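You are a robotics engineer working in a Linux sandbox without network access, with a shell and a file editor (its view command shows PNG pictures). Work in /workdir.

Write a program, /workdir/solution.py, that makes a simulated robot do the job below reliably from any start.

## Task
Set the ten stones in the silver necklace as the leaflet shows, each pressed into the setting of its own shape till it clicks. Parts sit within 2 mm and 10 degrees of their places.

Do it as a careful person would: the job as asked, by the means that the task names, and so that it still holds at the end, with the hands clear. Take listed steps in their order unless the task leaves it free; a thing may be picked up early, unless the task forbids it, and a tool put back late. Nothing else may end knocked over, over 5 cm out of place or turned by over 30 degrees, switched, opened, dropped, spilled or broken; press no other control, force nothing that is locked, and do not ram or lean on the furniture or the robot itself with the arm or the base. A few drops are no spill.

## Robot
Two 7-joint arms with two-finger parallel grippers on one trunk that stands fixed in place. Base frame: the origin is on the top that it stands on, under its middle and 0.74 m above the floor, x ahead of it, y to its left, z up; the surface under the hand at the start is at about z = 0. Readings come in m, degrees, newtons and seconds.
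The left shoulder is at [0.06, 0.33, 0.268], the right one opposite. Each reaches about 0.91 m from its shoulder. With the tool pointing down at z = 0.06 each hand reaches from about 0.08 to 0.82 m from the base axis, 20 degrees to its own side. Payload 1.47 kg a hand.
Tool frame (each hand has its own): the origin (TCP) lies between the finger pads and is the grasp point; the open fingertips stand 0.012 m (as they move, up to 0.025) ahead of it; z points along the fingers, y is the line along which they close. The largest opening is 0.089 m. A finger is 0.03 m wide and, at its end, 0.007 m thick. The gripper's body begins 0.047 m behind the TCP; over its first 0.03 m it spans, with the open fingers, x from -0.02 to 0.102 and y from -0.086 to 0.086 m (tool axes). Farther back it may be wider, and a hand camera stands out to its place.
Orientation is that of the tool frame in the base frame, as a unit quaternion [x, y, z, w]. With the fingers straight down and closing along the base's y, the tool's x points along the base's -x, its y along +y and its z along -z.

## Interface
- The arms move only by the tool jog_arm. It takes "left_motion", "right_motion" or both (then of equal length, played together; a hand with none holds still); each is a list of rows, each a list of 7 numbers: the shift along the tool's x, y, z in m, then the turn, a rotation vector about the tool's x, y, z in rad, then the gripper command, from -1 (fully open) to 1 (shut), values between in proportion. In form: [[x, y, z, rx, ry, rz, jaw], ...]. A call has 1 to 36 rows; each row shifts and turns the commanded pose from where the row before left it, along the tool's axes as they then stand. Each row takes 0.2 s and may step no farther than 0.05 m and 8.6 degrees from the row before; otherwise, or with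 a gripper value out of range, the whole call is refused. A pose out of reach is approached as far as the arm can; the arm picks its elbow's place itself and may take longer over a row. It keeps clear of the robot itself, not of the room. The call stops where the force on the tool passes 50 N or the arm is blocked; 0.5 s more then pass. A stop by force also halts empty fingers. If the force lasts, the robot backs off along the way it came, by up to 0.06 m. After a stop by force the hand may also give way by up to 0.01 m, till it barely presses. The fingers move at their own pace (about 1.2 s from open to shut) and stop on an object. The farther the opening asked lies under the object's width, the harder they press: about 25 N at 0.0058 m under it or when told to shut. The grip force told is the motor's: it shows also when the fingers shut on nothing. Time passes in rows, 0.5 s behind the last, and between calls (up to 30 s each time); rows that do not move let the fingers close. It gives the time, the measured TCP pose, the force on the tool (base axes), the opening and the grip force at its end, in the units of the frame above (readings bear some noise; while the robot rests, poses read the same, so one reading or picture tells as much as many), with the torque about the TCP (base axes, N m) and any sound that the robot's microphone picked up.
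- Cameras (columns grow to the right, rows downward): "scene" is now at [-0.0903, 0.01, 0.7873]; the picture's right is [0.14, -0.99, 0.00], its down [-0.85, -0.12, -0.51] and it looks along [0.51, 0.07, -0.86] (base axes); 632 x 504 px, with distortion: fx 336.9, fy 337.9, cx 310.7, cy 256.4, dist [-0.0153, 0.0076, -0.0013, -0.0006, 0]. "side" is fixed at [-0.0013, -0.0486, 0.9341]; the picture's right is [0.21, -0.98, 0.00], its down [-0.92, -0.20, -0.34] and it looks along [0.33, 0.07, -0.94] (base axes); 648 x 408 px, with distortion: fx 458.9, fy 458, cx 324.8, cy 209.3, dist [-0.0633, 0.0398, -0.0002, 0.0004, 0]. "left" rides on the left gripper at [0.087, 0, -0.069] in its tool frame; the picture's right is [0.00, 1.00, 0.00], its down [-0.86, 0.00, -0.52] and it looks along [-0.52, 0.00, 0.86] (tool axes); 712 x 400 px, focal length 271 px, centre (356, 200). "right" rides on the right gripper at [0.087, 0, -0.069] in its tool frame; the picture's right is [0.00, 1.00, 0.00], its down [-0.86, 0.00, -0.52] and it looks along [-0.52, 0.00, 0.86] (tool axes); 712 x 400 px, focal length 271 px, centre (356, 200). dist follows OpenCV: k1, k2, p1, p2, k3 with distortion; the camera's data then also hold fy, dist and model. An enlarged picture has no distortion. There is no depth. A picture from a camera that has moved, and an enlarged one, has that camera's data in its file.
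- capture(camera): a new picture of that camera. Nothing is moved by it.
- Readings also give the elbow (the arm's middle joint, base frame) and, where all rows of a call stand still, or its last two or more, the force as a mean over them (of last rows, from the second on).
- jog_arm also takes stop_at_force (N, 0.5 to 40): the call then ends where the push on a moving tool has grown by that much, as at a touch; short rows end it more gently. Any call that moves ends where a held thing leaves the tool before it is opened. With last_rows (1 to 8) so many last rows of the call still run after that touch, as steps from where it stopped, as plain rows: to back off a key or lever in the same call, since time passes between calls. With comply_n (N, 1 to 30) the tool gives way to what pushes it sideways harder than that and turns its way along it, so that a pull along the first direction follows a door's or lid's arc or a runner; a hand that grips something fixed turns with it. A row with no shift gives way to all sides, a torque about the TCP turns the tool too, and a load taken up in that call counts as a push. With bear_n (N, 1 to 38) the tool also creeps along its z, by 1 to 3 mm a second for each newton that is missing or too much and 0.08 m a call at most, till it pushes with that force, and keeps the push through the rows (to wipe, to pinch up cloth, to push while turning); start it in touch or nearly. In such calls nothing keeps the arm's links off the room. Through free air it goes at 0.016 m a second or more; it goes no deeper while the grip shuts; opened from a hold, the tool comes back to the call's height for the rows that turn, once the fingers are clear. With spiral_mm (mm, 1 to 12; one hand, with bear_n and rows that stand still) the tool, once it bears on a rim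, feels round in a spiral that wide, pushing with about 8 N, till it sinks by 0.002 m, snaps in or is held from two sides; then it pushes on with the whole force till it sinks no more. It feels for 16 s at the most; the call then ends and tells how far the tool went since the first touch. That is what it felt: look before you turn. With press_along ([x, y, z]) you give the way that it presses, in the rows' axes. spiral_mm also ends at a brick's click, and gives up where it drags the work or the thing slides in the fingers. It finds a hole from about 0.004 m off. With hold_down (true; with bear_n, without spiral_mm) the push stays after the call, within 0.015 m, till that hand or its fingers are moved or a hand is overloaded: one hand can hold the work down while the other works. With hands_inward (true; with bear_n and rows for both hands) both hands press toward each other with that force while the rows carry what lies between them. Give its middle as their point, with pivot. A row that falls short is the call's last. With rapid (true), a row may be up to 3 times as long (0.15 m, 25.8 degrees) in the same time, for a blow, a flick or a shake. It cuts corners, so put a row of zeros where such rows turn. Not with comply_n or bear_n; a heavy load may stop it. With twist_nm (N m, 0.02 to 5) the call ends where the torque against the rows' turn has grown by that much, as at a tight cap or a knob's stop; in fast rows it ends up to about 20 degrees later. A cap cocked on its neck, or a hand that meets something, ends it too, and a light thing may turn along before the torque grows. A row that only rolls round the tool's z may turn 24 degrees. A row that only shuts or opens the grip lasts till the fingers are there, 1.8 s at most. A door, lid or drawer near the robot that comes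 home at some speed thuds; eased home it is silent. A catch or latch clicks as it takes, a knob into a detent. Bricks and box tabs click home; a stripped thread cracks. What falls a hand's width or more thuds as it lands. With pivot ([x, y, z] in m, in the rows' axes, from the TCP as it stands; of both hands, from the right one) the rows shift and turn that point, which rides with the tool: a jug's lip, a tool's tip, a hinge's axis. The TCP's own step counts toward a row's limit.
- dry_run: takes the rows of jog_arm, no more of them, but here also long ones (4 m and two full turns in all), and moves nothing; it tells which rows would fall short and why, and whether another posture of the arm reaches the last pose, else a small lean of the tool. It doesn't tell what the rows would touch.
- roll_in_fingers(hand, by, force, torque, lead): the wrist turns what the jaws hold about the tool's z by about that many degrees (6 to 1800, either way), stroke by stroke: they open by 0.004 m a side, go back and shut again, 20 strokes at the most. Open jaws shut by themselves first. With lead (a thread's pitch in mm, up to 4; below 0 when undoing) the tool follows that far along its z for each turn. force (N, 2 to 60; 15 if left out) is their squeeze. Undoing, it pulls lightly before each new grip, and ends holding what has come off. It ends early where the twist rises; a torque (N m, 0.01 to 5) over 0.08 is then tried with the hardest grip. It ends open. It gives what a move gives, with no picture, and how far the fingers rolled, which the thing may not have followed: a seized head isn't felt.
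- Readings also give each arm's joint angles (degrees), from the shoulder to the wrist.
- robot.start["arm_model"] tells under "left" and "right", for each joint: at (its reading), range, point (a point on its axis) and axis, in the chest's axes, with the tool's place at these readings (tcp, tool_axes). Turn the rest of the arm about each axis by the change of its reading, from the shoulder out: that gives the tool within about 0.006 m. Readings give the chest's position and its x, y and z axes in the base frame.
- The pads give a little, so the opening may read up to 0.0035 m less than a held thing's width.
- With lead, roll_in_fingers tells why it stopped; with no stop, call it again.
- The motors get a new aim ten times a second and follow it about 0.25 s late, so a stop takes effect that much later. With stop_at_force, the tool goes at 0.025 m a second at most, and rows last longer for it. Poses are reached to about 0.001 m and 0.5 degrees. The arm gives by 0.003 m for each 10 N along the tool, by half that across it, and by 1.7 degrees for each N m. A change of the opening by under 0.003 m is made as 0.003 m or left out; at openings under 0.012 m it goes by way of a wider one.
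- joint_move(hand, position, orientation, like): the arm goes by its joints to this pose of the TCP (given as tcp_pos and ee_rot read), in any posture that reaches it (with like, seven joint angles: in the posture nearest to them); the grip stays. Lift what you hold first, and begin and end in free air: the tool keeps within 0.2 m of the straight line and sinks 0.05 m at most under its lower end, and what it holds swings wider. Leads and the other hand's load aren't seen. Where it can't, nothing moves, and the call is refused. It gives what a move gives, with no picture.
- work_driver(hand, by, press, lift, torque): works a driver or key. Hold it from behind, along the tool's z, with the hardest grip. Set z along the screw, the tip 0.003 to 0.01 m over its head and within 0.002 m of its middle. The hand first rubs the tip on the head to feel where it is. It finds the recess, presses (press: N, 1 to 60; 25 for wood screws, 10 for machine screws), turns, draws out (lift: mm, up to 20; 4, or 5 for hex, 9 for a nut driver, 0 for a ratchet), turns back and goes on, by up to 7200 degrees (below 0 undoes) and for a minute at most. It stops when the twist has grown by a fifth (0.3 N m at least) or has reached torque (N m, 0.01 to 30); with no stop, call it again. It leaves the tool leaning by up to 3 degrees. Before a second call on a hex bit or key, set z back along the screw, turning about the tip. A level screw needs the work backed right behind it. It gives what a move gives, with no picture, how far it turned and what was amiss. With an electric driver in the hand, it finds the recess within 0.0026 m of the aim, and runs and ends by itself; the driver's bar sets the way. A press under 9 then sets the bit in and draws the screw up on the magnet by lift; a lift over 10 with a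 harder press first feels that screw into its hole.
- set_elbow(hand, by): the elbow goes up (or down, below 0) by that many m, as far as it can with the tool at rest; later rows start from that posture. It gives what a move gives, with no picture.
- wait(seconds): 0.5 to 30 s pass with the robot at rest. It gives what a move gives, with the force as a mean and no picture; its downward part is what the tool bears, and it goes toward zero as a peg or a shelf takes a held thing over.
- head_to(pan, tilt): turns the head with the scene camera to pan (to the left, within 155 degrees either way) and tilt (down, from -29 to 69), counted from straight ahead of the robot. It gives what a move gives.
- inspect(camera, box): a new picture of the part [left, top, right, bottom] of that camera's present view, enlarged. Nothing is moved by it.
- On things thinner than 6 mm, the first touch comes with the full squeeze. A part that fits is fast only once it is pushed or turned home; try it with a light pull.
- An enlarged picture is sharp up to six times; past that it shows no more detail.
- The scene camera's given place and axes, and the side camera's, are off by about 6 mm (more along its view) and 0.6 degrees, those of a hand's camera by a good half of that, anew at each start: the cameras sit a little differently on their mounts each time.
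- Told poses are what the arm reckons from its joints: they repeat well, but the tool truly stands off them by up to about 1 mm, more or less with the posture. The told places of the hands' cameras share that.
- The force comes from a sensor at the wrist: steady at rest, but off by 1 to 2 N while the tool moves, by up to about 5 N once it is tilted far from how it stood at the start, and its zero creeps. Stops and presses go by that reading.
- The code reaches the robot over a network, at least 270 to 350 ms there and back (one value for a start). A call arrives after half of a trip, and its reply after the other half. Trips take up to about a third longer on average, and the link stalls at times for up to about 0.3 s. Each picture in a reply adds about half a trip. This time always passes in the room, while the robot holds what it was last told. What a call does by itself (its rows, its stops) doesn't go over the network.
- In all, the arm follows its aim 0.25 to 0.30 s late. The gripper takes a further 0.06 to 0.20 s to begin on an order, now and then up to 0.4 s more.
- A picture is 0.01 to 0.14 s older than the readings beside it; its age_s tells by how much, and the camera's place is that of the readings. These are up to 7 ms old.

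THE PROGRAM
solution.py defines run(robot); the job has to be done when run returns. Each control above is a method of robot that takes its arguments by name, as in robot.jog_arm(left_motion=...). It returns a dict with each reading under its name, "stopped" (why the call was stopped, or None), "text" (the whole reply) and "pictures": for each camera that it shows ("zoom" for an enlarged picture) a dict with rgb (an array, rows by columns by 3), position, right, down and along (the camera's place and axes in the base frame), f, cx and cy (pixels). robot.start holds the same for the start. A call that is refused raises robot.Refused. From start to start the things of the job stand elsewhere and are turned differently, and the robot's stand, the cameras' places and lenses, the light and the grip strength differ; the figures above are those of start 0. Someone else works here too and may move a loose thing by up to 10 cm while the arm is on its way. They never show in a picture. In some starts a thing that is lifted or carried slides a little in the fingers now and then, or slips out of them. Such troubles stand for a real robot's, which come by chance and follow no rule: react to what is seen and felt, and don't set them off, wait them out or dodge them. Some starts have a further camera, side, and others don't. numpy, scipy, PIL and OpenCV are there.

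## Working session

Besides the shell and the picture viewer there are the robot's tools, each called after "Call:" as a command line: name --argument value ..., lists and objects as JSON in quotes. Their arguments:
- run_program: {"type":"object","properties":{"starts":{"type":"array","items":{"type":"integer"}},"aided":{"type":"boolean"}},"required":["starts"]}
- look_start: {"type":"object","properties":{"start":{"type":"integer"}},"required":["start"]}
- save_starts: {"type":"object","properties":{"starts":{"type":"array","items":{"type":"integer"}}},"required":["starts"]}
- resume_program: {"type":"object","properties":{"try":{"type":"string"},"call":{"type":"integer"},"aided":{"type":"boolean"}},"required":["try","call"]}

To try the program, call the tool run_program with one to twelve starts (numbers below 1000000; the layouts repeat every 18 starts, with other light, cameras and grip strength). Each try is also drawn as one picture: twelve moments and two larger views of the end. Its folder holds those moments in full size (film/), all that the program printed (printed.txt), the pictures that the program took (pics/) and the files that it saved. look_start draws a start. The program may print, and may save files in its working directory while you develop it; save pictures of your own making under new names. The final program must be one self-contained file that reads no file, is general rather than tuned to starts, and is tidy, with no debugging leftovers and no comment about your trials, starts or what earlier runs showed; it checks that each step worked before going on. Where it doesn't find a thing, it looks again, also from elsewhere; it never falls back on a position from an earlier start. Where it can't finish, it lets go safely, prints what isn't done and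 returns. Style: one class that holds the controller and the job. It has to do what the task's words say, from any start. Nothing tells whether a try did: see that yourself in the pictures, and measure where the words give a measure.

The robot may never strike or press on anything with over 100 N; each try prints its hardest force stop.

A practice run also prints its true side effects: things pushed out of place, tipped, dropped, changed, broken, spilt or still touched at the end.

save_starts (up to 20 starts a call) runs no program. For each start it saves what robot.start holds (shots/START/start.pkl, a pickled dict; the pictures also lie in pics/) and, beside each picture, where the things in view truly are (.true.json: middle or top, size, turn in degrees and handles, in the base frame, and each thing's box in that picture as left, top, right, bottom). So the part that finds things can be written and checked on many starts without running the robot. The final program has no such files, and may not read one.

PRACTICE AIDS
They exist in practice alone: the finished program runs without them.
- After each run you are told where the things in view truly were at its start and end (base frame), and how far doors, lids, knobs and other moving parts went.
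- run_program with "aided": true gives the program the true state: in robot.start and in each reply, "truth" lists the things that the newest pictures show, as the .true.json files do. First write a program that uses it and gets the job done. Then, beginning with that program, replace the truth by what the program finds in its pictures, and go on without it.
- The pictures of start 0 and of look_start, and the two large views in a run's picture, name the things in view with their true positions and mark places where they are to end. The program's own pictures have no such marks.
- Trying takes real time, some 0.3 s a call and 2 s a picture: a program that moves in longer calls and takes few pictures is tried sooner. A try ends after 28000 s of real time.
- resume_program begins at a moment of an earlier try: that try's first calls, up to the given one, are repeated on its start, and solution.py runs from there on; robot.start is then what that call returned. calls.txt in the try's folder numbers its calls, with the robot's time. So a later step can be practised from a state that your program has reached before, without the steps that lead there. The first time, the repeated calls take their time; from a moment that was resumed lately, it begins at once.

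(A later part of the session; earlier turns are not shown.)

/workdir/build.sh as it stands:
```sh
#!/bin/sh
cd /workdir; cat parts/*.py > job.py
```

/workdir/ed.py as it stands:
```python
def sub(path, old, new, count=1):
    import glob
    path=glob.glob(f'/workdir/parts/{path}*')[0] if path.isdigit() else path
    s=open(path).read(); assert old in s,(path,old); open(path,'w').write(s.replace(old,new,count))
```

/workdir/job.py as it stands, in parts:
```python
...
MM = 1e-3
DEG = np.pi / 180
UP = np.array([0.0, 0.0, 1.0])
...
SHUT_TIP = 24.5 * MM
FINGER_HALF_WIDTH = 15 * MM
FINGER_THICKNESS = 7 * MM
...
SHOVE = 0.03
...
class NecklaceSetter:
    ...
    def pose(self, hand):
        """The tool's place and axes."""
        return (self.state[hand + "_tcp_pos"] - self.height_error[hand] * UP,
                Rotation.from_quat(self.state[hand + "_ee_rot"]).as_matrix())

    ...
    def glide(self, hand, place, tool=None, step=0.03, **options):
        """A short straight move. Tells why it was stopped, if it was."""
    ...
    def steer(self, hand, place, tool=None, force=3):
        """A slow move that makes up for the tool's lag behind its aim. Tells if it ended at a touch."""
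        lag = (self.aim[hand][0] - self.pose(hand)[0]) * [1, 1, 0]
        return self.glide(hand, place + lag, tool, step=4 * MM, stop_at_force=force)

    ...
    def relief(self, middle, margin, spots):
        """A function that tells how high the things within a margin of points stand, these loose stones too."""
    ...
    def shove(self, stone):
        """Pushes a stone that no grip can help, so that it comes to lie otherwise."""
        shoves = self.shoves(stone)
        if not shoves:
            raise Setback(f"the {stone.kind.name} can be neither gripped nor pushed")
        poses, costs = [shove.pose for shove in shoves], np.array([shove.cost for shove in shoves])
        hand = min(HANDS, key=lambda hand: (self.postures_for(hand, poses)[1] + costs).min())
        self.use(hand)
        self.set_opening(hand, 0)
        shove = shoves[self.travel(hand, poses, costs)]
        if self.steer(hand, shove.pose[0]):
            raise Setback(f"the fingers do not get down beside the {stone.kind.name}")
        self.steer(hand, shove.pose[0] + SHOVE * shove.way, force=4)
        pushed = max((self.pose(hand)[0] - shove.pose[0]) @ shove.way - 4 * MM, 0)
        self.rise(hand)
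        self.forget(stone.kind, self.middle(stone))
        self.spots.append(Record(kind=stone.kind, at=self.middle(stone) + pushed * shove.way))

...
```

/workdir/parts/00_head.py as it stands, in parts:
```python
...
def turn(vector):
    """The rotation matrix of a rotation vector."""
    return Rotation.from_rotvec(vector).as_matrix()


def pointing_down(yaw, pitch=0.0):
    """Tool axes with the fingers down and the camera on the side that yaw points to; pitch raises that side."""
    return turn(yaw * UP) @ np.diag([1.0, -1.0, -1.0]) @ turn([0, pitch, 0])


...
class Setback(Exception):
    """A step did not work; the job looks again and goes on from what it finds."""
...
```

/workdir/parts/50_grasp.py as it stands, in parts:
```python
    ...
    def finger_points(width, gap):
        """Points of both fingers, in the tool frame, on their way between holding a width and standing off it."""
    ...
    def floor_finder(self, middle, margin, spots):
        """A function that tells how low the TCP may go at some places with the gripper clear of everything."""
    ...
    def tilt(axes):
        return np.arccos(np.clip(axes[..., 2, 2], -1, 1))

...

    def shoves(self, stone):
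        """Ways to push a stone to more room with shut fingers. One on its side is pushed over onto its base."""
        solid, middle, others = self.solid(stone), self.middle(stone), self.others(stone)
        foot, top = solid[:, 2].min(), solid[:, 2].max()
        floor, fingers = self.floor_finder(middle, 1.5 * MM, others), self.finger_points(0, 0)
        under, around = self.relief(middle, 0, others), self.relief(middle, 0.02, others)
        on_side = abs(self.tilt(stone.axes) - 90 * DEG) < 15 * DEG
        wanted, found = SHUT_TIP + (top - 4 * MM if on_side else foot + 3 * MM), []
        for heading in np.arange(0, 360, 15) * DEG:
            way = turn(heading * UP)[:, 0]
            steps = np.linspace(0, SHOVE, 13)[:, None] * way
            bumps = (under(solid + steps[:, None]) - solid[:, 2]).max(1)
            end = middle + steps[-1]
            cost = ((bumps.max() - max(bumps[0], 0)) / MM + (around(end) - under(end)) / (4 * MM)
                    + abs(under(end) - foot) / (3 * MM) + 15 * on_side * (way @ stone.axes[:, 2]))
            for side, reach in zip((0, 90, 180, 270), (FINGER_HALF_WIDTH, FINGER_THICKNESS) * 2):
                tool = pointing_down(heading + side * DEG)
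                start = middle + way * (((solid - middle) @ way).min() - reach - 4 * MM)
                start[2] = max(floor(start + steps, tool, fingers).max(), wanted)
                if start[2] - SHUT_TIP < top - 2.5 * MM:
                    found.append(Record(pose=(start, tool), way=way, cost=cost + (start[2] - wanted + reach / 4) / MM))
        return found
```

```bash
cd /workdir; cat parts/55_find.py parts/40_stones.py; cat dev_resume.py; cat lg.sh sb.sh t_side.py
```

```text
    # ------------------------------------------------------------- finding things

    def overview(self):
        """The head's whole view. The necklace's rough place is taken from it, or is None if it does not show."""
        view = self.view(self.robot.capture(camera="scene")["pictures"]["scene"])
        necklace = self.match_necklace(view, WORK_MIDDLE, 0.33, 4 * MM, np.arange(0, 360, 5) * DEG)
        self.necklace = necklace if necklace.score > LEAST_MATCH else None
        self.measure_white(view)
        return view

    def clear_view(self):
        """Parks both arms, minding the room as the head sees it past them."""
        self.measure_room(self.overview())
        for hand in HANDS:
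            self.set_opening(hand, 0.03)
            self.park(hand)
        self.busy_hand = None

    def find_necklace(self):
        """Turns the head till it sees the necklace, and gives that view."""
        for aim in (None, (0, 62), (20, 62), (-20, 62), (0, 45)):
            if aim:
                self.state = self.robot.head_to(pan=aim[0], tilt=aim[1])
            view = self.overview()
            if self.necklace:
                return view
        raise Setback("the necklace is not found")

    def measure_height(self, hand):
        """How far a hand's height reads off, from a touch on a free place of the board inside the collar."""
        spot = max(self.placed(self.necklace, RESTING_PLACES),
                   key=lambda place: min([0.04] + [np.linalg.norm(other.at - place) for other in self.spots]))
        self.set_opening(hand, 0)
        self.travel(hand, stands(spot, [(0, 0)], TRAVEL_HEIGHT))
        touched = self.steer(hand, spot + (SHUT_TIP - 7 * MM) * UP)
        error = self.pose(hand)[0][2] - spot[2] - SHUT_TIP
        self.rise(hand)
        if not touched or abs(error) > 5 * MM:
            raise Setback(f"the {hand} hand does not feel the necklace's board")
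        self.height_error[hand] += error
        self.set_opening(hand, 0.03)

    def calibrate(self, hand):
        """Measures a hand's camera, and the necklace's exact place, by looking at it from several sides."""
        target = self.placed(self.necklace, np.array([-0.03, 0, 0.01]))
        self.travel(hand, stands(target, [(0.06, 0)], 0.17))
        views = [self.look(hand, target, (0.2, 0.22, 0.01))]
        ahead = self.forward(hand, np.r_[self.joints(hand)[:6], 0])[1][0, :, 0]
        for angle in (-90, 0, 90):
            way = turn(angle * DEG * UP) @ ahead
            self.stand_by(hand, stands(target, [(0, 0)], 0.095),
                          lambda camera: -20 * unit((camera - target)[:2]) @ way[:2])
            views.append(self.look(hand, target, (0.15, 0.15, 0.01)))
        self.mount[hand], self.necklace = self.solve_mount(views)
        self.measure_white(views[2])

    def scan(self, hand, target):
        """A wide view from high over a place. The stones in it are noted."""
        self.stand_by(hand, stands(target, *WIDE_VIEW),
                      lambda camera: 30 * abs(np.linalg.norm((camera - target)[:2]) - 0.1))
        view = self.look(hand, target, (0.6, 0.6, 0))
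        self.note_stones(view)
        return view

    def find_again(self, hand):
        """The necklace from high over its last place, in case it was moved."""
        view = self.scan(hand, np.r_[self.necklace.middle, 0])
        necklace = self.fit_necklace(view, 0.12)[0]
        shift = np.linalg.norm(necklace.middle - self.necklace.middle) + 0.1 * abs(necklace.yaw - self.necklace.yaw)
        if shift > 4 * MM:
            self.necklace, self.spots = self.moved(necklace, [0, 0, -necklace.rise, 0]), []
            self.note_stones(view)

    def find_pad(self, hand):
        """The pad on this hand's side of the necklace, and the stones around it."""
        beside = self.placed(self.necklace, np.array([0, 0.225 * np.sign(self.arms[hand].points[0, 1]), 0]))
        view = self.scan(hand, beside)
        self.pads[hand] = self.match_pad(view, beside)
        self.note_stones(view)

    def note_stones(self, view):
        """Adds the stones that a view shows to those that are known."""
        fresh = self.merged(self.false_spots + self.spot_stones(view))[len(self.false_spots):]
        self.spots = self.merged(fresh + self.spots)

    def forget(self, kind, near):
        self.spots = [spot for spot in self.spots if spot.kind is not kind or np.linalg.norm(spot.at - near) > 0.015]

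    def search(self, kind):
        """Looks from one place after another till all the loose stones of a kind are known."""
        wanted = sum(setting.kind is kind and not setting.done for setting in self.settings)
        here = self.pose(self.busy_hand)[0]
        targets = [np.r_[self.necklace.middle + (x, y), 0] for x in (-0.02, -0.18) for y in (0, 0.2, -0.2, 0.38, -0.38)]
        for target in sorted(targets, key=lambda target: np.linalg.norm(target - here)):
            if sum(spot.kind is kind for spot in self.spots) >= wanted:
                return
            hand = self.handiest([stands(target, *WIDE_VIEW)])
            self.use(hand)
            try:
                self.scan(hand, target)
            except Setback:
                continue

    def handiest(self, needed, *wished):
        """The hand that reaches most of the poses with ease; it must reach some of each needed group."""
        def trouble(hand):
            costs = [self.postures_for(hand, poses)[1] for poses in (*needed, *wished)]
            return (sum(np.minimum(cost, 12).mean() for cost in costs) + 3 * self.variety * self.random.random()
                    + sum(100 * max(0, 4 - np.isfinite(cost).sum()) for cost in costs[:len(needed)]))
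        return min(HANDS, key=trouble)

    def close_up(self, hand, kind, near, reach):
        """An enlarged view of a stone, ready to fit a pose to."""
        view = self.look(hand, near, (0.04, 0.04, 0.02))
        view.planes, view.gradients = self.outline_planes(view, kind, near, reach), self.gradients(view)
        if view.planes is None or len(view.planes.offsets) < 24:
            self.forget(kind, near)
            raise Setback(f"the {kind.name} is not where it was")
        return view

    def examine(self, hand, spot):
        """How a stone lies, from above and from two or three sides."""
        kind = spot.kind
        self.stand_by(hand, stands(spot.at, *TOP_VIEW), lambda camera: 40 * np.linalg.norm((camera - spot.at)[:2]))
        self.forget(kind, spot.at)
        self.note_stones(self.look(hand, spot.at, (0.3, 0.3, 0)))
        alike = [other.at for other in self.spots if other.kind is kind and np.linalg.norm(other.at - spot.at) < 0.025]
        near = min(alike, key=lambda at: np.linalg.norm(at - spot.at), default=spot.at)
        try:
            views = [self.close_up(hand, kind, near, 0.01)]
        except Setback:
            self.false_spots = self.merged(self.false_spots + [Record(kind=kind, at=near)])
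            raise
        while len(views) < 4:
            self.side_view(hand, near, views[1:])
            views.append(self.close_up(hand, kind, near, 0.01))
            if len(views) > 2:
                stone, lead = self.best_pose(kind, views)
                if lead > 3 and stone.support > 0.75:
                    break
        if stone.support < 0.6:
            self.forget(kind, near)
            raise Setback(f"the views of the {kind.name} do not agree")
        self.forget(kind, near)
        self.spots.append(Record(kind=kind, at=self.middle(stone)))
        return self.settled(stone)

    def best_pose(self, kind, views):
        """The pose that fits best, and by how much it beats those of another tilt."""
        poses = self.likely_poses(kind, views)
        best = min(poses, key=lambda pose: pose.misfit)
        if best.support < 0.78:
            for change in np.vstack([np.eye(3), -np.eye(3)]) @ best.axes.T * 25 * DEG:
                poses.append(self.fit_stone(self.shifted(best, np.r_[0, 0, 0, change]), views,
                                            np.r_[[0.01] * 3, [0.3] * 3], np.array([0.8, 0.5, 0.3]) * MM))
            best = min(poses, key=lambda pose: pose.misfit)
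        rivals = [pose.misfit for pose in poses if abs(self.tilt(pose.axes) - self.tilt(best.axes)) > 25 * DEG]
        return best, min(rivals, default=np.inf) - best.misfit

    def settled(self, stone):
        """A stone that stands all but upright on a known level is taken to do so exactly."""
        level = LEVELS[np.abs(LEVELS - stone.place[2]).argmin()]
        stone.upright = self.tilt(stone.axes) < 6 * DEG and abs(stone.place[2] - level) < 2 * MM
        if stone.upright:
            stone.axes = turn(np.arctan2(stone.axes[1, 0], stone.axes[0, 0]) * UP)
            stone.place = np.r_[stone.place[:2], level]
        return stone

    def refit(self, hand, stone, sideways, spin):
        """A stone that can only have shifted on its level and spun on it, from one view."""
        view = self.close_up(hand, stone.kind, self.middle(stone), 4 * MM)
        return self.fit_stone(stone, [view], np.r_[sideways, sideways, 0.05 * MM, 0.3 * DEG, 0.3 * DEG, spin],
                              np.array([0.8, 0.5, 0.3]) * MM, slack=0.05 * MM, resting=False)

    # ------------------------------------------------------------------ the stones

    def chroma(self, view, blur):
        """The logarithms of red and of blue over green, without the colour cast."""
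        logs = np.log(cv2.GaussianBlur(view.rgb.astype(np.float32), (0, 0), blur) / self.white.get(view.hand, 1) + 6)
        return logs[..., ::2] - logs[..., 1:2]

    @staticmethod
    def share(chroma, kind):
        """How much of a stone's colour each pixel has: about 1 on the stone, 0 or less on the wood and the felt."""
        red, blue = np.moveaxis(chroma, -1, 0)
        along = chroma @ kind.colour / (kind.colour @ kind.colour)
        aside = np.abs(chroma @ (kind.colour[::-1] * [1, -1])) / (kind.colour @ kind.colour)
        share = along - 1.5 * np.maximum(aside - 0.15 * along, 0)
        if kind.name == "amber":
            return np.minimum(share, -blue - 0.35 * red - 0.3)
        if kind.name == "carnelian":
            return np.minimum(share, 0.7 * (red + 0.85 * blue))
        return share

    def outline_planes(self, view, kind, near, reach):
        """Planes through the camera that touch the stone's patch of colour, as normals and offsets; or None."""
        share = self.share(self.chroma(view, 1.2), kind)
        scale = view.focal[0] / ((near - view.place) @ view.axes[:, 2])
        count, labels = cv2.connectedComponents(cv2.morphologyEx(
            (share > 0.2).astype(np.uint8), cv2.MORPH_OPEN, np.ones((3, 3), np.uint8)))
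        rows, columns = np.indices(share.shape)
        column, row = self.project(view, near)
        closeness = np.exp(-((columns - column) ** 2 + (rows - row) ** 2) / (scale * (reach + kind.radius)) ** 2)
        strength = np.bincount(labels.ravel(), (closeness * (share > 0.4)).ravel(), count) / (scale * MM) ** 2
        strength[0] = 0
        if strength.max() < 12:
            return None
        patch = np.c_[columns[labels == strength.argmax()], rows[labels == strength.argmax()]]
        rim = cv2.convexHull(patch.astype(np.int32))[:, 0]
        sight = self.rays(view, patch.mean(0))
        across = unit(np.cross(sight, view.axes[:, 1]))
        angles = np.arange(0, 360, 7.5)[:, None] * DEG
        ways = np.cos(angles) * across + np.sin(angles) * np.cross(sight, across)
        rays = self.rays(view, rim)
        slopes = rays @ ways.T / (rays @ sight)[:, None]
        normals = unit(ways - slopes.max(0)[:, None] * sight)
        inside = ((rim > 1) & (rim < np.array(share.shape[::-1]) - 2)).all(1)[slopes.argmax(0)]
        return Record(normals=normals[inside], offsets=normals[inside] @ view.place, sight=sight)

    @staticmethod
    def shifted(stone, change):
        """The stone after a shift and a turn about its middle."""
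        axes = turn(change[3:6]) @ stone.axes
        place = stone.place + change[:3] + (stone.axes - axes) @ stone.kind.middle
        return Record(kind=stone.kind, place=place, axes=axes)

    @staticmethod
    def middle(stone):
        return stone.place + stone.axes @ stone.kind.middle

    @staticmethod
    def solid(stone):
        return stone.place + stone.kind.corners @ stone.axes.T

    @staticmethod
    def extents(kind, axes, planes):
        """How far the whole stone reaches along each plane's normal, and how far its well-lit faces do."""
        reaches = planes.normals @ axes @ kind.corners.T
        facing = kind.faces[:, :3] @ axes.T
        lit = kind.triangles[(facing[:, 2] > 0.3) & (facing @ planes.sight < -0.3)].ravel()
        return reaches.max(1), reaches[:, np.unique(lit)].max(1, initial=-0.005)

    @staticmethod
    def patch_misses(whole, lit):
        """Faces that are seen at a glance or lie in shade lose their colour: a patch may end anywhere between."""
        def soft(gap, size):
            return size * np.sqrt(np.log1p((gap / size) ** 2)) / (0.4 * MM)
        return np.concatenate([soft(np.minimum(whole, 0), 0.8 * MM) + soft(np.maximum(lit, 0), 0.5 * MM),
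                               0.5 * soft(np.maximum(whole, 0), 0.3 * MM)], -1) * 0.5

    def rest_miss(self, stone):
        """How far the stone's lowest point is from what it may lie on, in parts of what may be expected."""
        lowest = self.solid(stone)[:, 2].min()
        return min((lowest - level for level in LEVELS), key=abs) / (0.5 * MM)

    def gradients(self, view):
        """The products of the slopes of a picture's log colours, summed over its channels."""
        logs = np.log(cv2.GaussianBlur(view.rgb.astype(np.float32), (0, 0), 1.3) + 8)
        down, right = np.gradient(logs, axis=(0, 1))
        return [(a * b).sum(2) for a, b in ((right, right), (right, down), (down, down))]

    def stone_edges(self, view, stone, reach):
        """The picture's edges nearest to the stone's outline and creases, and how strong they are."""
        points, steps, one, other = stone.kind.edges.transpose(1, 0, 2)
        sight = unit((view.place - stone.place) @ stone.axes - points)
        one_faces, other_faces = (one * sight).sum(1), (other * sight).sum(1)
        sharp = ((one * other).sum(1) < 0.85) | (np.abs(points[:, 2] - stone.kind.wall) < 1e-6)
        crease = sharp & (np.minimum(one_faces, other_faces) > 0.15) & (np.abs(points[:, 2] - FOOT / 2) > FOOT / 4)
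        shown = (one_faces * other_faces < 0) | crease
        points, world = points[shown], stone.place + points[shown] @ stone.axes.T
        pixels = self.project(view, world)
        along = self.project(view, world + steps[shown] @ stone.axes.T) - pixels
        normals = unit(along[:, ::-1] * [1, -1] + 1e-9)
        scale = view.focal[0] / ((stone.place - view.place) @ view.axes[:, 2])
        offsets = np.linspace(-1.5, 1.5, 31) * reach * scale
        lines = (pixels[:, None] + offsets[:, None] * normals[:, None]).transpose(2, 0, 1)[::-1]
        xx, xy, yy = (map_coordinates(product, lines, order=1) for product in view.gradients)
        x, y = normals.T[..., None]
        across = np.maximum(x * x * xx + 2 * x * y * xy + y * y * yy, 0)
        strength = np.tanh(np.maximum(np.sqrt(across) - np.sqrt(np.abs(xx + yy - across)), 0) / 0.06)
        strength *= np.exp(-0.5 * (offsets / (reach * scale)) ** 2)
        best = strength.argmax(1)
        lengths = np.linalg.norm(along, axis=1) / (scale * MM)
        return Record(points=points, pixels=pixels + offsets[best, None] * normals, normals=normals / scale,
                      strength=strength.max(1), lengths=lengths)

    def fit_stone(self, stone, views, doubt, reaches, slack=0.3 * MM, resting=True):
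        """The pose near this one that fits the colour patches and then the edges, within the given doubt.

        Each view may be off by about the slack. The result's misfit tells how well all of that agrees."""
        doubt = np.r_[doubt, np.full(3 * len(views), slack)]

        def trials(guess):
            change = guess * doubt
            return [self.shifted(stone, change[:6] + np.r_[give, 0, 0, 0]) for give in change[6:].reshape(-1, 3)]

        def misses(guess, edges):
            parts = [guess, [np.arcsinh(self.rest_miss(self.shifted(stone, guess * doubt))) * 2 * resting]]
            for trial, view in zip(trials(guess), views):
                base = view.planes.normals @ trial.place - view.planes.offsets
                whole, lit = self.extents(stone.kind, trial.axes, view.planes)
                parts.append(self.patch_misses(base + whole, base + lit))
            for trial, view, found in zip(trials(guess), views, edges):
                off = self.project(view, trial.place + found.points @ trial.axes.T) - found.pixels
                off = (off * found.normals).sum(1) / (0.2 * MM)
                parts.append(0.6 * np.sqrt(found.strength * found.lengths * np.log1p(off ** 2)) * np.sign(off))
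            return np.concatenate(parts)
        guess = least_squares(misses, np.zeros(len(doubt)), args=([],), max_nfev=12, ftol=1e-3).x
        for reach in reaches:
            edges = [self.stone_edges(view, trial, reach) for trial, view in zip(trials(guess), views)]
            guess = least_squares(misses, guess, args=(edges,), max_nfev=5, ftol=1e-3).x
        edges = [self.stone_edges(view, trial, 0.2 * MM) for trial, view in zip(trials(guess), views)]
        fitted = self.shifted(stone, guess * doubt)
        fitted.support = np.mean([np.average(found.strength, weights=found.lengths) for found in edges])
        fitted.patch = (misses(guess, []) ** 2).sum() / len(views)
        fitted.misfit = fitted.patch + 40 * (1 - fitted.support)
        return fitted

    def likely_poses(self, kind, views):
        """The best pose for each way that a stone may lie, from upright to upside down."""
        normals = np.vstack([view.planes.normals for view in views])
        offsets = np.concatenate([view.planes.offsets for view in views])
        rolls = np.arange(0, 360 / kind.turns, 15)
        poses = []
        for tilts in ([0], [20, 35], [50, 65], [90], [115, 135, 155], [180]):
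            angles = [(heading, tilt, roll) for tilt in tilts for heading in range(0, 360, 15) for roll in rolls]
            axes = Rotation.from_euler("ZYZ", angles[:len(angles) if np.sin(tilts[0] * DEG) > 0.1 else 24 * len(rolls)],
                                       degrees=True).as_matrix()
            whole, lit = np.array([np.hstack([self.extents(kind, each, view.planes) for view in views])
                                   for each in axes]).transpose(1, 0, 2) - offsets
            places = -(whole + lit) / 2 @ np.linalg.pinv(normals).T
            for _ in range(8):
                base = places @ normals.T
                places -= (np.minimum(base + whole, 0) + np.maximum(base + lit, 0)) @ np.linalg.pinv(normals).T
            base = places @ normals.T
            best = (self.patch_misses(base + whole, base + lit) ** 2).sum(1).argmin()
            rough = Record(kind=kind, place=places[best], axes=axes[best])
            poses.append(self.fit_stone(rough, views, np.r_[[0.01] * 3, [0.3] * 3], np.array([0.8, 0.5, 0.3]) * MM))
        return poses

import sys; sys.path.insert(0,'/workdir')
from devrun import *
def run(robot):
    cfg=json.load(open('/workdir/resume.json')); now=robot.start
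    class R:
        Refused=robot.Refused; start=pickle.load(open('/workdir/shots/%d/start.pkl'%cfg['start'],'rb'))
        def __getattr__(r,n): return getattr(robot,n)
    j=Logged(R()); j.state=robot.wait(seconds=0.5); j.aim={h:j.pose(h) for h in HANDS}
    for h in HANDS: j.opening[h]=j.state[h+'_width']; j.rise(h)
    for s in j.settings[:cfg['done']]: s.done=True
    j.settings=j.settings[:10]
    try:
        j.insist(j.get_ready)
        for s in j.settings[cfg['done']:cfg['done']+cfg['count']]: j.fill(s); j.log('DONE' if s.done else 'FAILED')
    except Exception: j.log(traceback.format_exc()); raise
#!/bin/sh
# usage: lg.sh run start [pattern] [width]
cat /workdir/runs/$1_start$2/out.txt | sed -e 's/stopped in row.*/stop/' -e 's/jog_arm //' -e "s/'stop_at_force': /saf/" | grep -E "${3:-.}" | cut -c1-${4:-150}
#!/bin/sh
# usage: sb.sh run start pattern before after
grep -B${4:-4} -A${5:-0} -E "$3" /workdir/runs/$1_start$2/out.txt | sed -e 's/stopped in row.*/stop/' -e 's/jog_arm //' -e "s/'stop_at_force': /saf/" | cut -c1-${6:-140}
from ksim import *
def stable(kind):
    from scipy.spatial import Delaunay
    C=kind.corners; H=ConvexHull(C); o=C.mean(0); tet=[(abs(np.linalg.det(C[t]-o)),(C[t].sum(0)+o)/4) for t in H.simplices]
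    com=sum(v*c for v,c in tet)/sum(v for v,c in tet); out=[]
    for t,e in zip(H.simplices,H.equations):
        n=e[:3]; p=com-n*(n@com+e[3]); b=np.linalg.lstsq(np.vstack([C[t].T*1e3,np.ones(3)]),np.r_[p*1e3,1],rcond=None)[0]
        if b.min()>-1e-6 and not any(n@m>0.999 for m in out): out.append(n)
    return com,out
def lying(kind,n,at,yaw):
    A=turn(yaw*UP)@Rotation.align_vectors([-UP],[n])[0].as_matrix(); s=Record(kind=kind,place=np.zeros(3),axes=A,upright=False)
    s.place=np.r_[at[:2]-(A@kind.middle)[:2],at[2]-(kind.corners@A[2]).min()]; return s
def ready(n):
    j=Sim(n); j.get_ready(); j.spots=[]; j.S=[]; return j
if __name__=='__main__':
    j=ready(0)
    for k in KINDS:
        com,N=stable(k); seen=[]
        for n in N:
            key=(round(np.degrees(np.arccos(-n[2]))),round(abs(np.degrees(np.arctan2(abs(n[1]),n[0] if k.turns==1 else abs(n[0]))))%(360/k.turns)))
            if key[0]==0 or key in seen or (k.turns>6 and key[0] in [s[0] for s in seen]): continue
            seen.append(key); s=lying(k,n,j.placed(j.necklace,RESTING_PLACES[0]),0.3)
            g=j.grasp_to_turn(s)
            t=j.tilt(j.in_base(j.in_tool(s,g.pose),(np.zeros(3),pointing_down(0,g.release))).axes)/DEG
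            print(k.name[:4],key,'cost %.1f w %.1f play %.1f p %.0f>%.0f -> %.0f'%(g.cost,g.width/MM,g.play/MM,g.pitch/DEG,g.release/DEG,t))
```

```bash
cd /workdir; ./lg.sh 036 2016 'STONE|examine|shove|Setback|truth|GRASP|plan' 170 | head -80; cat devrun.py | head -80
```

```text
91 553s   shoved to [393.5  14.1  26.9]
105 579s   shoved to [393.1  14.5  27.1]
120 604s   shoved to [391.6  18.   27.1]
133 627s   shoved to [391.2  17.7  26.9]
146 652s   shoved to [391.2  15.3  27.1]
159 676s   shoved to [393.2  13.8  27. ]
177 713s   shoved to [394.2  14.8  27.1]
192 740s   shoved to [393.2  16.4  27.3]
210 775s   shoved to [394.8  18.1  26.8]
225 803s   shoved to [394.4  18.1  27.1]
238 828s   shoved to [396.3  16.9  27.3]
252 854s   shoved to [396.3  14.9  27.1]
266 880s   shoved to [395.1  17.8  27.2]
290 927s   shoved to [398.1  17.9  27.1]
304 954s   shoved to [396.   17.   27.1]
317 978s   shoved to [395.   16.7  27. ]
331 1004s   shoved to [396.5  18.6  27. ]
348 1040s   shoved to [396.7  19.8  27.2]
363 1067s   shoved to [399.2  19.8  26.8]
382 1102s   shoved to [401.2  13.8  27.3]
395 1128s   shoved to [398.1  15.1  27. ]
411 1163s   shoved to [397.3  20.1  27.3]
424 1186s   shoved to [400.2  20.   27. ]
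437 1212s   shoved to [401.3  19.9  27.1]
449 1239s   shoved to [408.6  21.2  27.2]
462 1266s   shoved to [403.   20.1  27.2]
481 1298s   shoved to [402.9  17.8  27. ]
500 1332s   shoved to [406.2  19.8  27.1]
517 1367s   shoved to [404.5  20.4  26.8]
536 1400s   shoved to [404.9  22.1  26.9]
from dev import *
import traceback
def mm(a): return np.round(np.array(a)/MM,1)
def yaw(s): return np.degrees(np.arctan2(s.axes[1,0],s.axes[0,0]))
class Logged(NecklaceSetter):
    def __init__(s,robot):
        super().__init__(robot); s.out=open('out.txt','w',buffering=1); s.views=open('views.pkl','wb'); s.nv=0; s.truth=[]; s.seen=[]; s.n=0; s.tag=''
        outer=s
        class R:
            Refused=robot.Refused; start=robot.start
            def __getattr__(r,name):
                def f(**k):
                    try: st=getattr(robot,name)(**k)
                    except robot.Refused as e: outer.n+=1; outer.log('REFUSED',name,np.round(k.get('position',0),3),str(e)[:200]); raise
                    outer.n+=1
                    if st.get('truth'): outer.truth=st['truth']; outer.seen=[t for t in st['truth']+outer.seen if 'necklace' in t['name']][:6]
                    ex=[l for l in extra(st) if l.strip()] if name in('jog_arm','joint_move') else []
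                    if ex: outer.log('   ',name,{a:b for a,b in k.items() if a in('bear_n','stop_at_force')},'z %.1f'%(st[outer.busy_hand+'_tcp_pos'][2]/MM) if outer.busy_hand else '',st.get((outer.busy_hand or 'left')+'_contact_force'),' | '.join(ex)[:150])
                    return st
                return f
        s.robot=R()
    def log(s,*a): print('%d %.0fs'%(s.n,s.state['time']),*a,file=s.out)
    def true(s,st):
        c=s.middle(st); T=[t for t in s.truth if st.kind.name in t['name']]
        if not T: return ''
        t=min(T,key=lambda t:np.linalg.norm(t['centre']-c)); return 'TRUE d%s tilt %s yaw %s'%(mm(t['centre']-c).round(),t['tilt'],t['yaw']+90)
    def look(s,camera,middle,size):
        v=super().look(camera,middle,size); import inspect
        tag='/'.join(f.function for f in inspect.stack(0)[1:8] if f.filename.endswith('job.py'))
        pickle.dump(dict(view=pack(v),tag=tag,n=s.n,middle=middle,truth=s.truth,held=s.held and dict(vars(s.held),kind=s.held.kind.name),white=s.white,necklace=s.necklace,filled=[x.done for x in s.settings],pads=s.pads),s.views); s.views.flush(); s.nv+=1
        return v
    def get_ready(s):
        super().get_ready(); s.log('HEIGHT',{h:float(mm(e)) for h,e in s.height_error.items()}); s.log('ready',s.necklace,s.pads,s.room,{h:np.r_[mm(m[:3]),np.degrees(m[3:]).round(2)] for h,m in s.mount.items()},[(p.kind.name[:4],mm(p.at).round()) for p in s.spots])
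    def work_on(s,setting):
        s.log('== work',setting.kind.name,mm(setting.place)); return super().work_on(setting)
    def scan(s,h,t): v=super().scan(h,t); s.log('scan',h,mm(t),len(s.spots)); return v
    def best_pose(s,k,V):
        b,l=super().best_pose(k,V); s.log('pose',V[0].hand,k.name,mm(b.place),'tilt %.0f yaw %.0f sup %.2f patch %.1f lead %.1f'%(s.tilt(b.axes)/DEG,yaw(b),b.support,b.patch,l),s.true(b)); return b,l
    def refit(s,h,st,a,b):
        f=super().refit(h,st,a,b); s.log('  refit',mm((s.middle(f)-s.middle(st))@s.pose(h)[1]),'spin %.1f sup %.2f patch %.1f'%(Rotation.from_matrix(f.axes@st.axes.T).as_rotvec()[2]/DEG,f.support,f.patch),s.true(f)); return f
    def pick(s,st,g):
        h=s.in_tool(st,g.pose); m=mm(s.middle(h))
        s.log('pick',g.hand,'cost %.1f pitch %.0f w %.1f play %.1f x %.1f depth %.1f'%(g.cost,g.pitch/DEG,g.width/MM,g.play/MM,m[0],TIP/MM-m[2]),'RELEASE %.0f'%(g.release/DEG) if g.release is not None else '')
        try: super().pick(st,g)
        except Setback: s.log('  missed by',mm(s.pose(g.hand)[0]-g.pose[0]),'aim',mm(s.aim[g.hand][0]-g.pose[0]),'at',mm(g.pose[0]),'heading %.0f'%(g.heading/DEG%360),np.degrees(s.joints(g.hand)).round(),'room',mm(s.clearance(g.hand,s.joints(g.hand)))); raise
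        s.log('  width',mm(s.held.width),'held',mm(s.held.place))
    def shove(s,st):
        s.log('SHOVE',st.kind.name,mm(s.middle(st)),'tilt %.0f'%(s.tilt(st.axes)/DEG)); super().shove(st); s.log('  shoved to',mm(s.spots[-1].at))
    def fit_necklace(s,v,r):
        n,e=super().fit_necklace(v,r); s.log('  necklace',mm(n.middle),'rise',mm(n.rise),'yaw %.2f'%(n.yaw/DEG),len(e[0])); return n,e
    def let_go(s,h,gap):
        st=s.in_base(s.held,s.pose(h)); s.log('  let go',mm(st.place),'tilt %.0f yaw %.1f'%(s.tilt(st.axes)/DEG,yaw(st)),'off',mm(min((st.place-s.mouth(x) for x in s.settings),key=np.linalg.norm)),'w',mm(s.state[h+'_width']))
        return super().let_go(h,gap)
    def measure_slide(s,h):
        a=s.held.place.copy(); super().measure_slide(h); s.log('  slide',mm(s.held.place-a))
    def attempt(s,step,*a):
        def f(*a):
            try: step(*a)
            except (Setback,s.robot.Refused) as e: s.log('SETBACK',str(e)[:70],'/'.join(f.name for f in traceback.extract_tb(e.__traceback__)[2:])); raise
        return super().attempt(f,*a)
def run(robot):
    j=Logged(robot)
    try: j.run()
    except Exception: j.log(traceback.format_exc()); raise
    T=robot.capture(camera='scene').get('truth')
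    if T:
        N=[t for t in T+j.seen if t['name']=='silver necklace'][0]; n=Record(middle=np.array(N['centre'][:2]),yaw=np.radians(N['yaw']+90),rise=0); o=[]
        for s in j.settings:
            want=j.placed(n,s.place+s.kind.middle); t=min([t for t in T if s.kind.name in t['name']],key=lambda t:np.linalg.norm(t['centre']-want),default=None)
            o.append('%s %.1f/%.0f/%d/%d'%(s.kind.name[:3],np.linalg.norm((t['centre']-want)[:2])/MM,t['centre'][2]/MM,abs(wrap(np.radians(t['yaw']-N['yaw'])*s.kind.turns))/s.kind.turns/DEG,t['tilt']) if t else 'unseen')
        j.log('FINAL',' '.join(o))
```

```bash
cd /workdir; export OMP_NUM_THREADS=1 OPENBLAS_NUM_THREADS=1; timeout 500 python t_side.py 2>&1 | tail -50
```

```text
turq (90, 87) cost 7.9 w 31.0 play 1.2 p -20>50 -> 20
turq (90, 5) cost 6.3 w 23.1 play 0.1 p 40>-30 -> 20
turq (169, 87) cost 20.8 w 31.0 play 0.7 p -30>50 -> 89
turq (180, 0) cost 20.4 w 23.0 play -0.0 p -30>60 -> 90
ambe (90, 0) cost 7.0 w 18.0 play 0.0 p -10>60 -> 20
Traceback (most recent call last):
  File "/workdir/t_side.py", line 24, in <module>
    t=j.tilt(j.in_base(j.in_tool(s,g.pose),(np.zeros(3),pointing_down(0,g.release))).axes)/DEG
                                   ^^^^^^
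AttributeError: 'NoneType' object has no attribute 'pose'
```

```bash
cd /workdir; cat > e_roll.py <<'EOF'
from ed import sub
import re
s=open('parts/50_grasp.py').read()
i=s.index('    def shoves(self, stone):')
s=s[:i]+'''    def shoves(self, stone):
        """Ways to push a stone to more room with shut fingers. One on its side is rolled onto its base by its top."""
        solid, middle, others = self.solid(stone), self.middle(stone), self.others(stone)
        foot, top = solid[:, 2].min(), solid[:, 2].max()
        floor, fingers = self.floor_finder(middle, 1.5 * MM, others), self.finger_points(0, 0)
        under, around = self.relief(middle, 0, others), self.relief(middle, 0.02, others)
        on_side = abs(self.tilt(stone.axes) - 90 * DEG) < 15 * DEG
        wanted, found = SHUT_TIP + (top - 2.6 * MM if on_side else foot + 3 * MM), []
        for heading in np.arange(0, 360, 15) * DEG:
            way = turn(heading * UP)[:, 0]
            steps = np.linspace(0, SHOVE, 13)[:, None] * way
            bumps = (under(solid + steps[:, None]) - solid[:, 2]).max(1)
            end = middle + steps[-1]
            cost = ((bumps.max() - max(bumps[0], 0)) / MM + (around(end) - under(end)) / (4 * MM)
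                    + abs(under(end) - foot) / (3 * MM) + 15 * on_side * (way @ stone.axes[:, 2]))
            for side, reach in zip((0, 90, 180, 270), (FINGER_HALF_WIDTH, FINGER_THICKNESS) * 2):
                tool = pointing_down(heading + side * DEG)
                behind = middle + way * (((solid - middle) @ way).min() - reach - 4 * MM)
                start = solid[solid[:, 2] > top - MM].mean(0) if on_side else behind
                start[2] = max(floor(start + steps, tool, fingers).max(), wanted)
                if start[2] - SHUT_TIP < top - 2.5 * MM:
                    found.append(Record(pose=(start, tool), way=way, cost=cost + (start[2] - wanted + reach / 4) / MM))
        return found
'''
open('parts/50_grasp.py','w').write(s)
sub('60','''        if self.steer(hand, shove.pose[0]):
            raise Setback(f"the fingers do not get down beside the {stone.kind.name}")
        self.steer(hand, shove.pose[0] + SHOVE * shove.way, force=4)
''','''        self.steer(hand, shove.pose[0])
        if self.pose(hand)[0][2] > shove.pose[0][2] + 5 * MM:
            raise Setback(f"the fingers do not get down to the {stone.kind.name}")
        self.steer(hand, self.pose(hand)[0] + SHOVE * shove.way - 0.5 * MM * UP, force=12)
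''')
sub('60','''        pushed = max((self.pose(hand)[0] - shove.pose[0]) @ shove.way - 4 * MM, 0)
''','''        pushed = 0.6 * (self.pose(hand)[0] - shove.pose[0]) @ shove.way
''')
EOF
python e_roll.py; ./build.sh; cat resume.json; cp dev_resume.py solution.py; ./lg.sh 036 2016 . 170 | sed -n 20,50p
```

```text
{"start":2016,"done":1,"count":1}
85 538s pose left amber [389.   14.2  28.8] tilt 90 yaw 31 sup 0.82 patch 11.5 lead 32.5 TRUE d[-0. -1.  0.] tilt 90 yaw 120.0
85 538s SHOVE amber [389.1  21.8  26.9] tilt 90
90 550s     {saf4} z 60.5 [-0.8, 0.7, 3.9] stop
91 553s   shoved to [393.5  14.1  26.9]
91 553s == work amber [-100.5    0.     0. ]
100 567s pose left amber [389.   13.7  28.7] tilt 89 yaw 31 sup 0.85 patch 7.2 lead 33.8 TRUE d[-0. -0. -0.] tilt 90 yaw 121.0
100 567s SHOVE amber [389.1  21.3  27.1] tilt 89
104 576s     {saf4} z 60.0 [-0.1, 0.8, 2.0] stop
105 579s   shoved to [393.1  14.5  27.1]
105 579s == work amber [-100.5    0.     0. ]
114 591s pose left amber [389.5  13.8  28.6] tilt 88 yaw 31 sup 0.81 patch 10.2 lead 26.0 TRUE d[-1. -0. -0.] tilt 90 yaw 121.0
114 591s SHOVE amber [389.6  21.5  27.1] tilt 88
119 601s     {saf4} z 58.1 [0.1, 0.2, 1.0] stop
120 604s   shoved to [391.6  18.   27.1]
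120 604s == work amber [-100.5    0.     0. ]
128 616s pose left amber [389.2  13.7  28.5] tilt 89 yaw 33 sup 0.84 patch 7.9 lead 34.7 TRUE d[-0. -0.  0.] tilt 90 yaw 122.0
128 616s SHOVE amber [389.1  21.3  26.9] tilt 89
132 624s     {saf4} z 57.4 [0.4, 0.0, -0.1] stop
133 627s   shoved to [391.2  17.7  26.9]
133 627s == work amber [-100.5    0.     0. ]
140 639s pose left amber [389.9  13.4  28.7] tilt 89 yaw 33 sup 0.81 patch 9.7 lead 28.1 TRUE d[-1. -0. -0.] tilt 90 yaw 123.0
140 639s SHOVE amber [389.7  21.1  27.1] tilt 89
145 648s     {saf4} z 58.5 [0.2, 0.8, 1.3] stop
146 652s   shoved to [391.2  15.3  27.1]
146 652s == work amber [-100.5    0.     0. ]
154 664s pose left amber [389.4  13.5  28.9] tilt 90 yaw 34 sup 0.83 patch 5.6 lead 31.0 TRUE d[-0. -0. -0.] tilt 90 yaw 124.0
154 664s SHOVE amber [389.   21.1  27. ] tilt 90
158 673s     {saf4} z 60.1 [-0.1, 0.9, 2.5] stop
159 676s   shoved to [393.2  13.8  27. ]
159 676s == work amber [-100.5    0.     0. ]
172 698s pose right amber [390.1  15.   28.9] tilt 90 yaw 35 sup 0.79 patch 6.0 lead 29.3 TRUE d[-1. -2. -0.] tilt 90 yaw 125.0
```

Call:
resume_program --try "034_start2016" --call 207 --aided true

```text
start 2016: the program ran to its end; ended at 601 s after 120 calls; force stops 0; side effects: none; picture: runs/037_start2016/film.png
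truly, at the start (base frame, m): large oval turquoise middle [0.246, 0.187, 0.015], turned -120.0 degrees; amber drop middle [0.381, -0.13, 0.006], turned 93.0 degrees; oval amethyst middle [0.341, -0.226, 0.014], turned -103.0 degrees; oval amethyst middle [0.233, 0.319, 0.006], turned 96.0 degrees; square jade middle [0.321, 0.169, 0.006], turned -42.0 degrees; square jade middle [0.386, -0.235, 0.014], turned -90.0 degrees; six-sided lapis middle [0.301, -0.235, 0.014], turned 82.0 degrees; six-sided lapis middle [0.323, 0.304, 0.014], turned 78.0 degrees; round carnelian middle [0.428, 0.266, 0.006], turned -73.0 degrees; round carnelian middle [0.431, -0.164, 0.007], turned -79.0 degrees; cream stone pad middle [0.33, 0.245, 0.004], turned -90.0 degrees; grey stone pad middle [0.33, -0.205, 0.004], turned -90.0 degrees; necklace leaflet middle [0.619, -0.001, 0.133], turned -91.0 degrees; silver necklace middle [0.36, 0.02, 0.013], turned -90.0 degrees
truly, at the end (base frame, m): large oval turquoise middle [0.306, 0.02, 0.028], turned 90.0 degrees; amber drop middle [0.264, 0.02, 0.028], turned -90.0 degrees; oval amethyst middle [0.341, -0.226, 0.014], turned -103.0 degrees; oval amethyst middle [0.233, 0.319, 0.006], turned 96.0 degrees; square jade middle [0.321, 0.169, 0.006], turned -42.0 degrees; square jade middle [0.386, -0.235, 0.014], turned -90.0 degrees; six-sided lapis middle [0.301, -0.235, 0.014], turned 82.0 degrees; six-sided lapis middle [0.323, 0.304, 0.014], turned 78.0 degrees; round carnelian middle [0.428, 0.266, 0.006], turned -73.0 degrees; round carnelian middle [0.431, -0.164, 0.007], turned -79.0 degrees; silver necklace middle [0.36, 0.02, 0.013], turned -90.0 degrees; cream stone pad middle [0.33, 0.245, 0.004], turned -90.0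 degrees; grey stone pad middle [0.33, -0.205, 0.004], turned -90.0 degrees; necklace leaflet middle [0.619, -0.001, 0.133], turned -91.0 degrees
Setback: the right hand does not feel the necklace's board
```

```bash
cd /workdir; ./lg.sh 037 2016 . 170 | sed -n 1,60p
```

```text
14 408s     {saf3} z 61.9 [-0.3, -0.1, 1.7] stop
15 411s SETBACK the right hand does not feel the necklace's board get_ready/measure_height
28 432s     {saf3} z 44.2 [-0.2, -0.3, 1.3] stop
38 450s   necklace [362.   22.6] rise -0.8 yaw 0.32 107
38 450s   necklace [362.   21.9] rise -1.0 yaw 0.28 186
38 450s   necklace [360.7  23.3] rise -1.8 yaw 0.08 145
38 450s   necklace [359.6  21.8] rise -1.3 yaw 0.04 172
41 456s scan right [ 360.4 -203.1   -0. ] 5
48 470s     {saf3} z 44.2 [0.1, 0.0, 0.7] stop
58 492s   necklace [359.1  23.9] rise -4.7 yaw -0.30 115
58 492s   necklace [361.6  17.6] rise -5.0 yaw -0.06 176
58 492s   necklace [363.3  21.8] rise -4.7 yaw 0.07 146
58 492s   necklace [358.8  23.4] rise -5.2 yaw -0.05 197
61 498s scan left [360.8 245.5  -0. ] 9
61 498s HEIGHT {'right': -0.3, 'left': -0.3}
61 498s ready namespace(middle=array([0.3603, 0.0205]), yaw=np.float64(-0.0020423888403346777), half=array([0.1225, 0.125 ]), top=0.02, rise=np.float64(-2.744780144056603
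61 498s == work amber [-100.5    0.     0. ]
69 510s pose left amber [389.1  14.3  28.8] tilt 90 yaw 32 sup 0.82 patch 12.1 lead 31.7 TRUE d[-0. -1.  0.] tilt 90 yaw 121.0
69 510s SHOVE amber [389.1  21.9  26.9] tilt 90
72 518s     {saf3} z 62.1 [0.1, 0.0, 1.0] stop
74 525s   shoved to [398.    6.5  26.9]
74 525s == work amber [-100.5    0.     0. ]
83 538s pose left amber [389.   13.8  28.7] tilt 89 yaw 33 sup 0.84 patch 11.0 lead 31.7 TRUE d[ 0. -0. -0.] tilt 90 yaw 123.0
83 538s SHOVE amber [388.9  21.4  27.2] tilt 89
86 544s     {saf3} z 62.0 [0.2, 0.4, 0.7] stop
88 550s   shoved to [397.6   6.2  27.2]
88 550s == work amber [-100.5    0.     0. ]
96 563s pose left amber [394.3   6.1  20.1] tilt 1 yaw 57 sup 0.95 patch 10.9 lead 13.1 TRUE d[-0.  0. -1.] tilt 0 yaw 58.0
96 563s pick left cost 2.1 pitch 0 w 18.0 play 0.0 x 0.0 depth 3.3 
99 570s   refit [ 0.1 -0.5 -0. ] spin 0.8 sup 0.83 patch 2.9 TRUE d[-0. -0. -0.] tilt 0 yaw 58.0
102 576s   width 18.1 held [-4.6 -0.  28.4]
106 581s   necklace [360.1  20.3] rise 0.4 yaw 0.09 161
107 581s   slide [0.3 0.  0.3]
111 588s   let go [260.2  19.7  22.5] tilt 4 yaw 0.1 off [ 0.6 -0.4 -2.7] w 18.1
114 591s   refit [-0.1 -0.4 -0. ] spin 2.3 sup 0.82 patch 12.2 TRUE d[-0. -0. -0.] tilt 0 yaw 0.0
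117 595s     {saf3} z 59.5 [0.1, -0.5, 0.7] stop
118 597s     {'bear_n': 27} z 58.0 [-3.1, 4.8, 28.0] heard: snap
119 601s DONE
```

```bash
cd /workdir; cat > e_roll2.py <<'EOF'
from ed import sub
sub('60','''        self.steer(hand, shove.pose[0])
        if self.pose(hand)[0][2] > shove.pose[0][2] + 5 * MM:
            raise Setback(f"the fingers do not get down to the {stone.kind.name}")
        self.steer(hand, self.pose(hand)[0] + SHOVE * shove.way - 0.5 * MM * UP, force=12)
''','''        if self.steer(hand, shove.pose[0]):
            if self.pose(hand)[0][2] > shove.pose[0][2] + 5 * MM:
                raise Setback(f"the fingers do not get down to the {stone.kind.name}")
            self.glide(hand, self.pose(hand)[0] - MM * UP)
        self.glide(hand, self.aim[hand][0] + SHOVE * shove.way, step=4 * MM, stop_at_force=12)
''')
EOF
python e_roll2.py; ./build.sh
```

```text
(no output)
```

Call:
resume_program --try "034_start2016" --call 207 --aided true

```text
start 2016: the program ran to its end; ended at 571 s after 107 calls; force stops 0; side effects: none; picture: runs/038_start2016/film.png
truly, at the start (base frame, m): large oval turquoise middle [0.246, 0.187, 0.015], turned -120.0 degrees; amber drop middle [0.381, -0.13, 0.006], turned 93.0 degrees; oval amethyst middle [0.341, -0.226, 0.014], turned -103.0 degrees; oval amethyst middle [0.233, 0.319, 0.006], turned 96.0 degrees; square jade middle [0.321, 0.169, 0.006], turned -42.0 degrees; square jade middle [0.386, -0.235, 0.014], turned -90.0 degrees; six-sided lapis middle [0.301, -0.235, 0.014], turned 82.0 degrees; six-sided lapis middle [0.323, 0.304, 0.014], turned 78.0 degrees; round carnelian middle [0.428, 0.266, 0.006], turned -73.0 degrees; round carnelian middle [0.431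, -0.164, 0.007], turned -79.0 degrees; cream stone pad middle [0.33, 0.245, 0.004], turned -90.0 degrees; grey stone pad middle [0.33, -0.205, 0.004], turned -90.0 degrees; necklace leaflet middle [0.619, -0.001, 0.133], turned -91.0 degrees; silver necklace middle [0.36, 0.02, 0.013], turned -90.0 degrees
truly, at the end (base frame, m): large oval turquoise middle [0.306, 0.02, 0.028], turned 90.0 degrees; amber drop middle [0.264, 0.02, 0.028], turned -90.0 degrees; oval amethyst middle [0.341, -0.226, 0.014], turned -103.0 degrees; oval amethyst middle [0.233, 0.319, 0.006], turned 96.0 degrees; square jade middle [0.321, 0.169, 0.006], turned -42.0 degrees; square jade middle [0.386, -0.235, 0.014], turned -90.0 degrees; six-sided lapis middle [0.301, -0.235, 0.014], turned 82.0 degrees; six-sided lapis middle [0.323, 0.304, 0.014], turned 78.0 degrees; round carnelian middle [0.428, 0.266, 0.006], turned -73.0 degrees; round carnelian middle [0.431, -0.164, 0.007], turned -79.0 degrees; silver necklace middle [0.36, 0.02, 0.013], turned -90.0 degrees; cream stone pad middle [0.33, 0.245, 0.004], turned -90.0 degrees; grey stone pad middle [0.33, -0.205, 0.004], turned -90.0 degrees; necklace leaflet middle [0.619, -0.001, 0.133], turned -91.0 degrees
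Setback: the right hand does not feel the necklace's board
```

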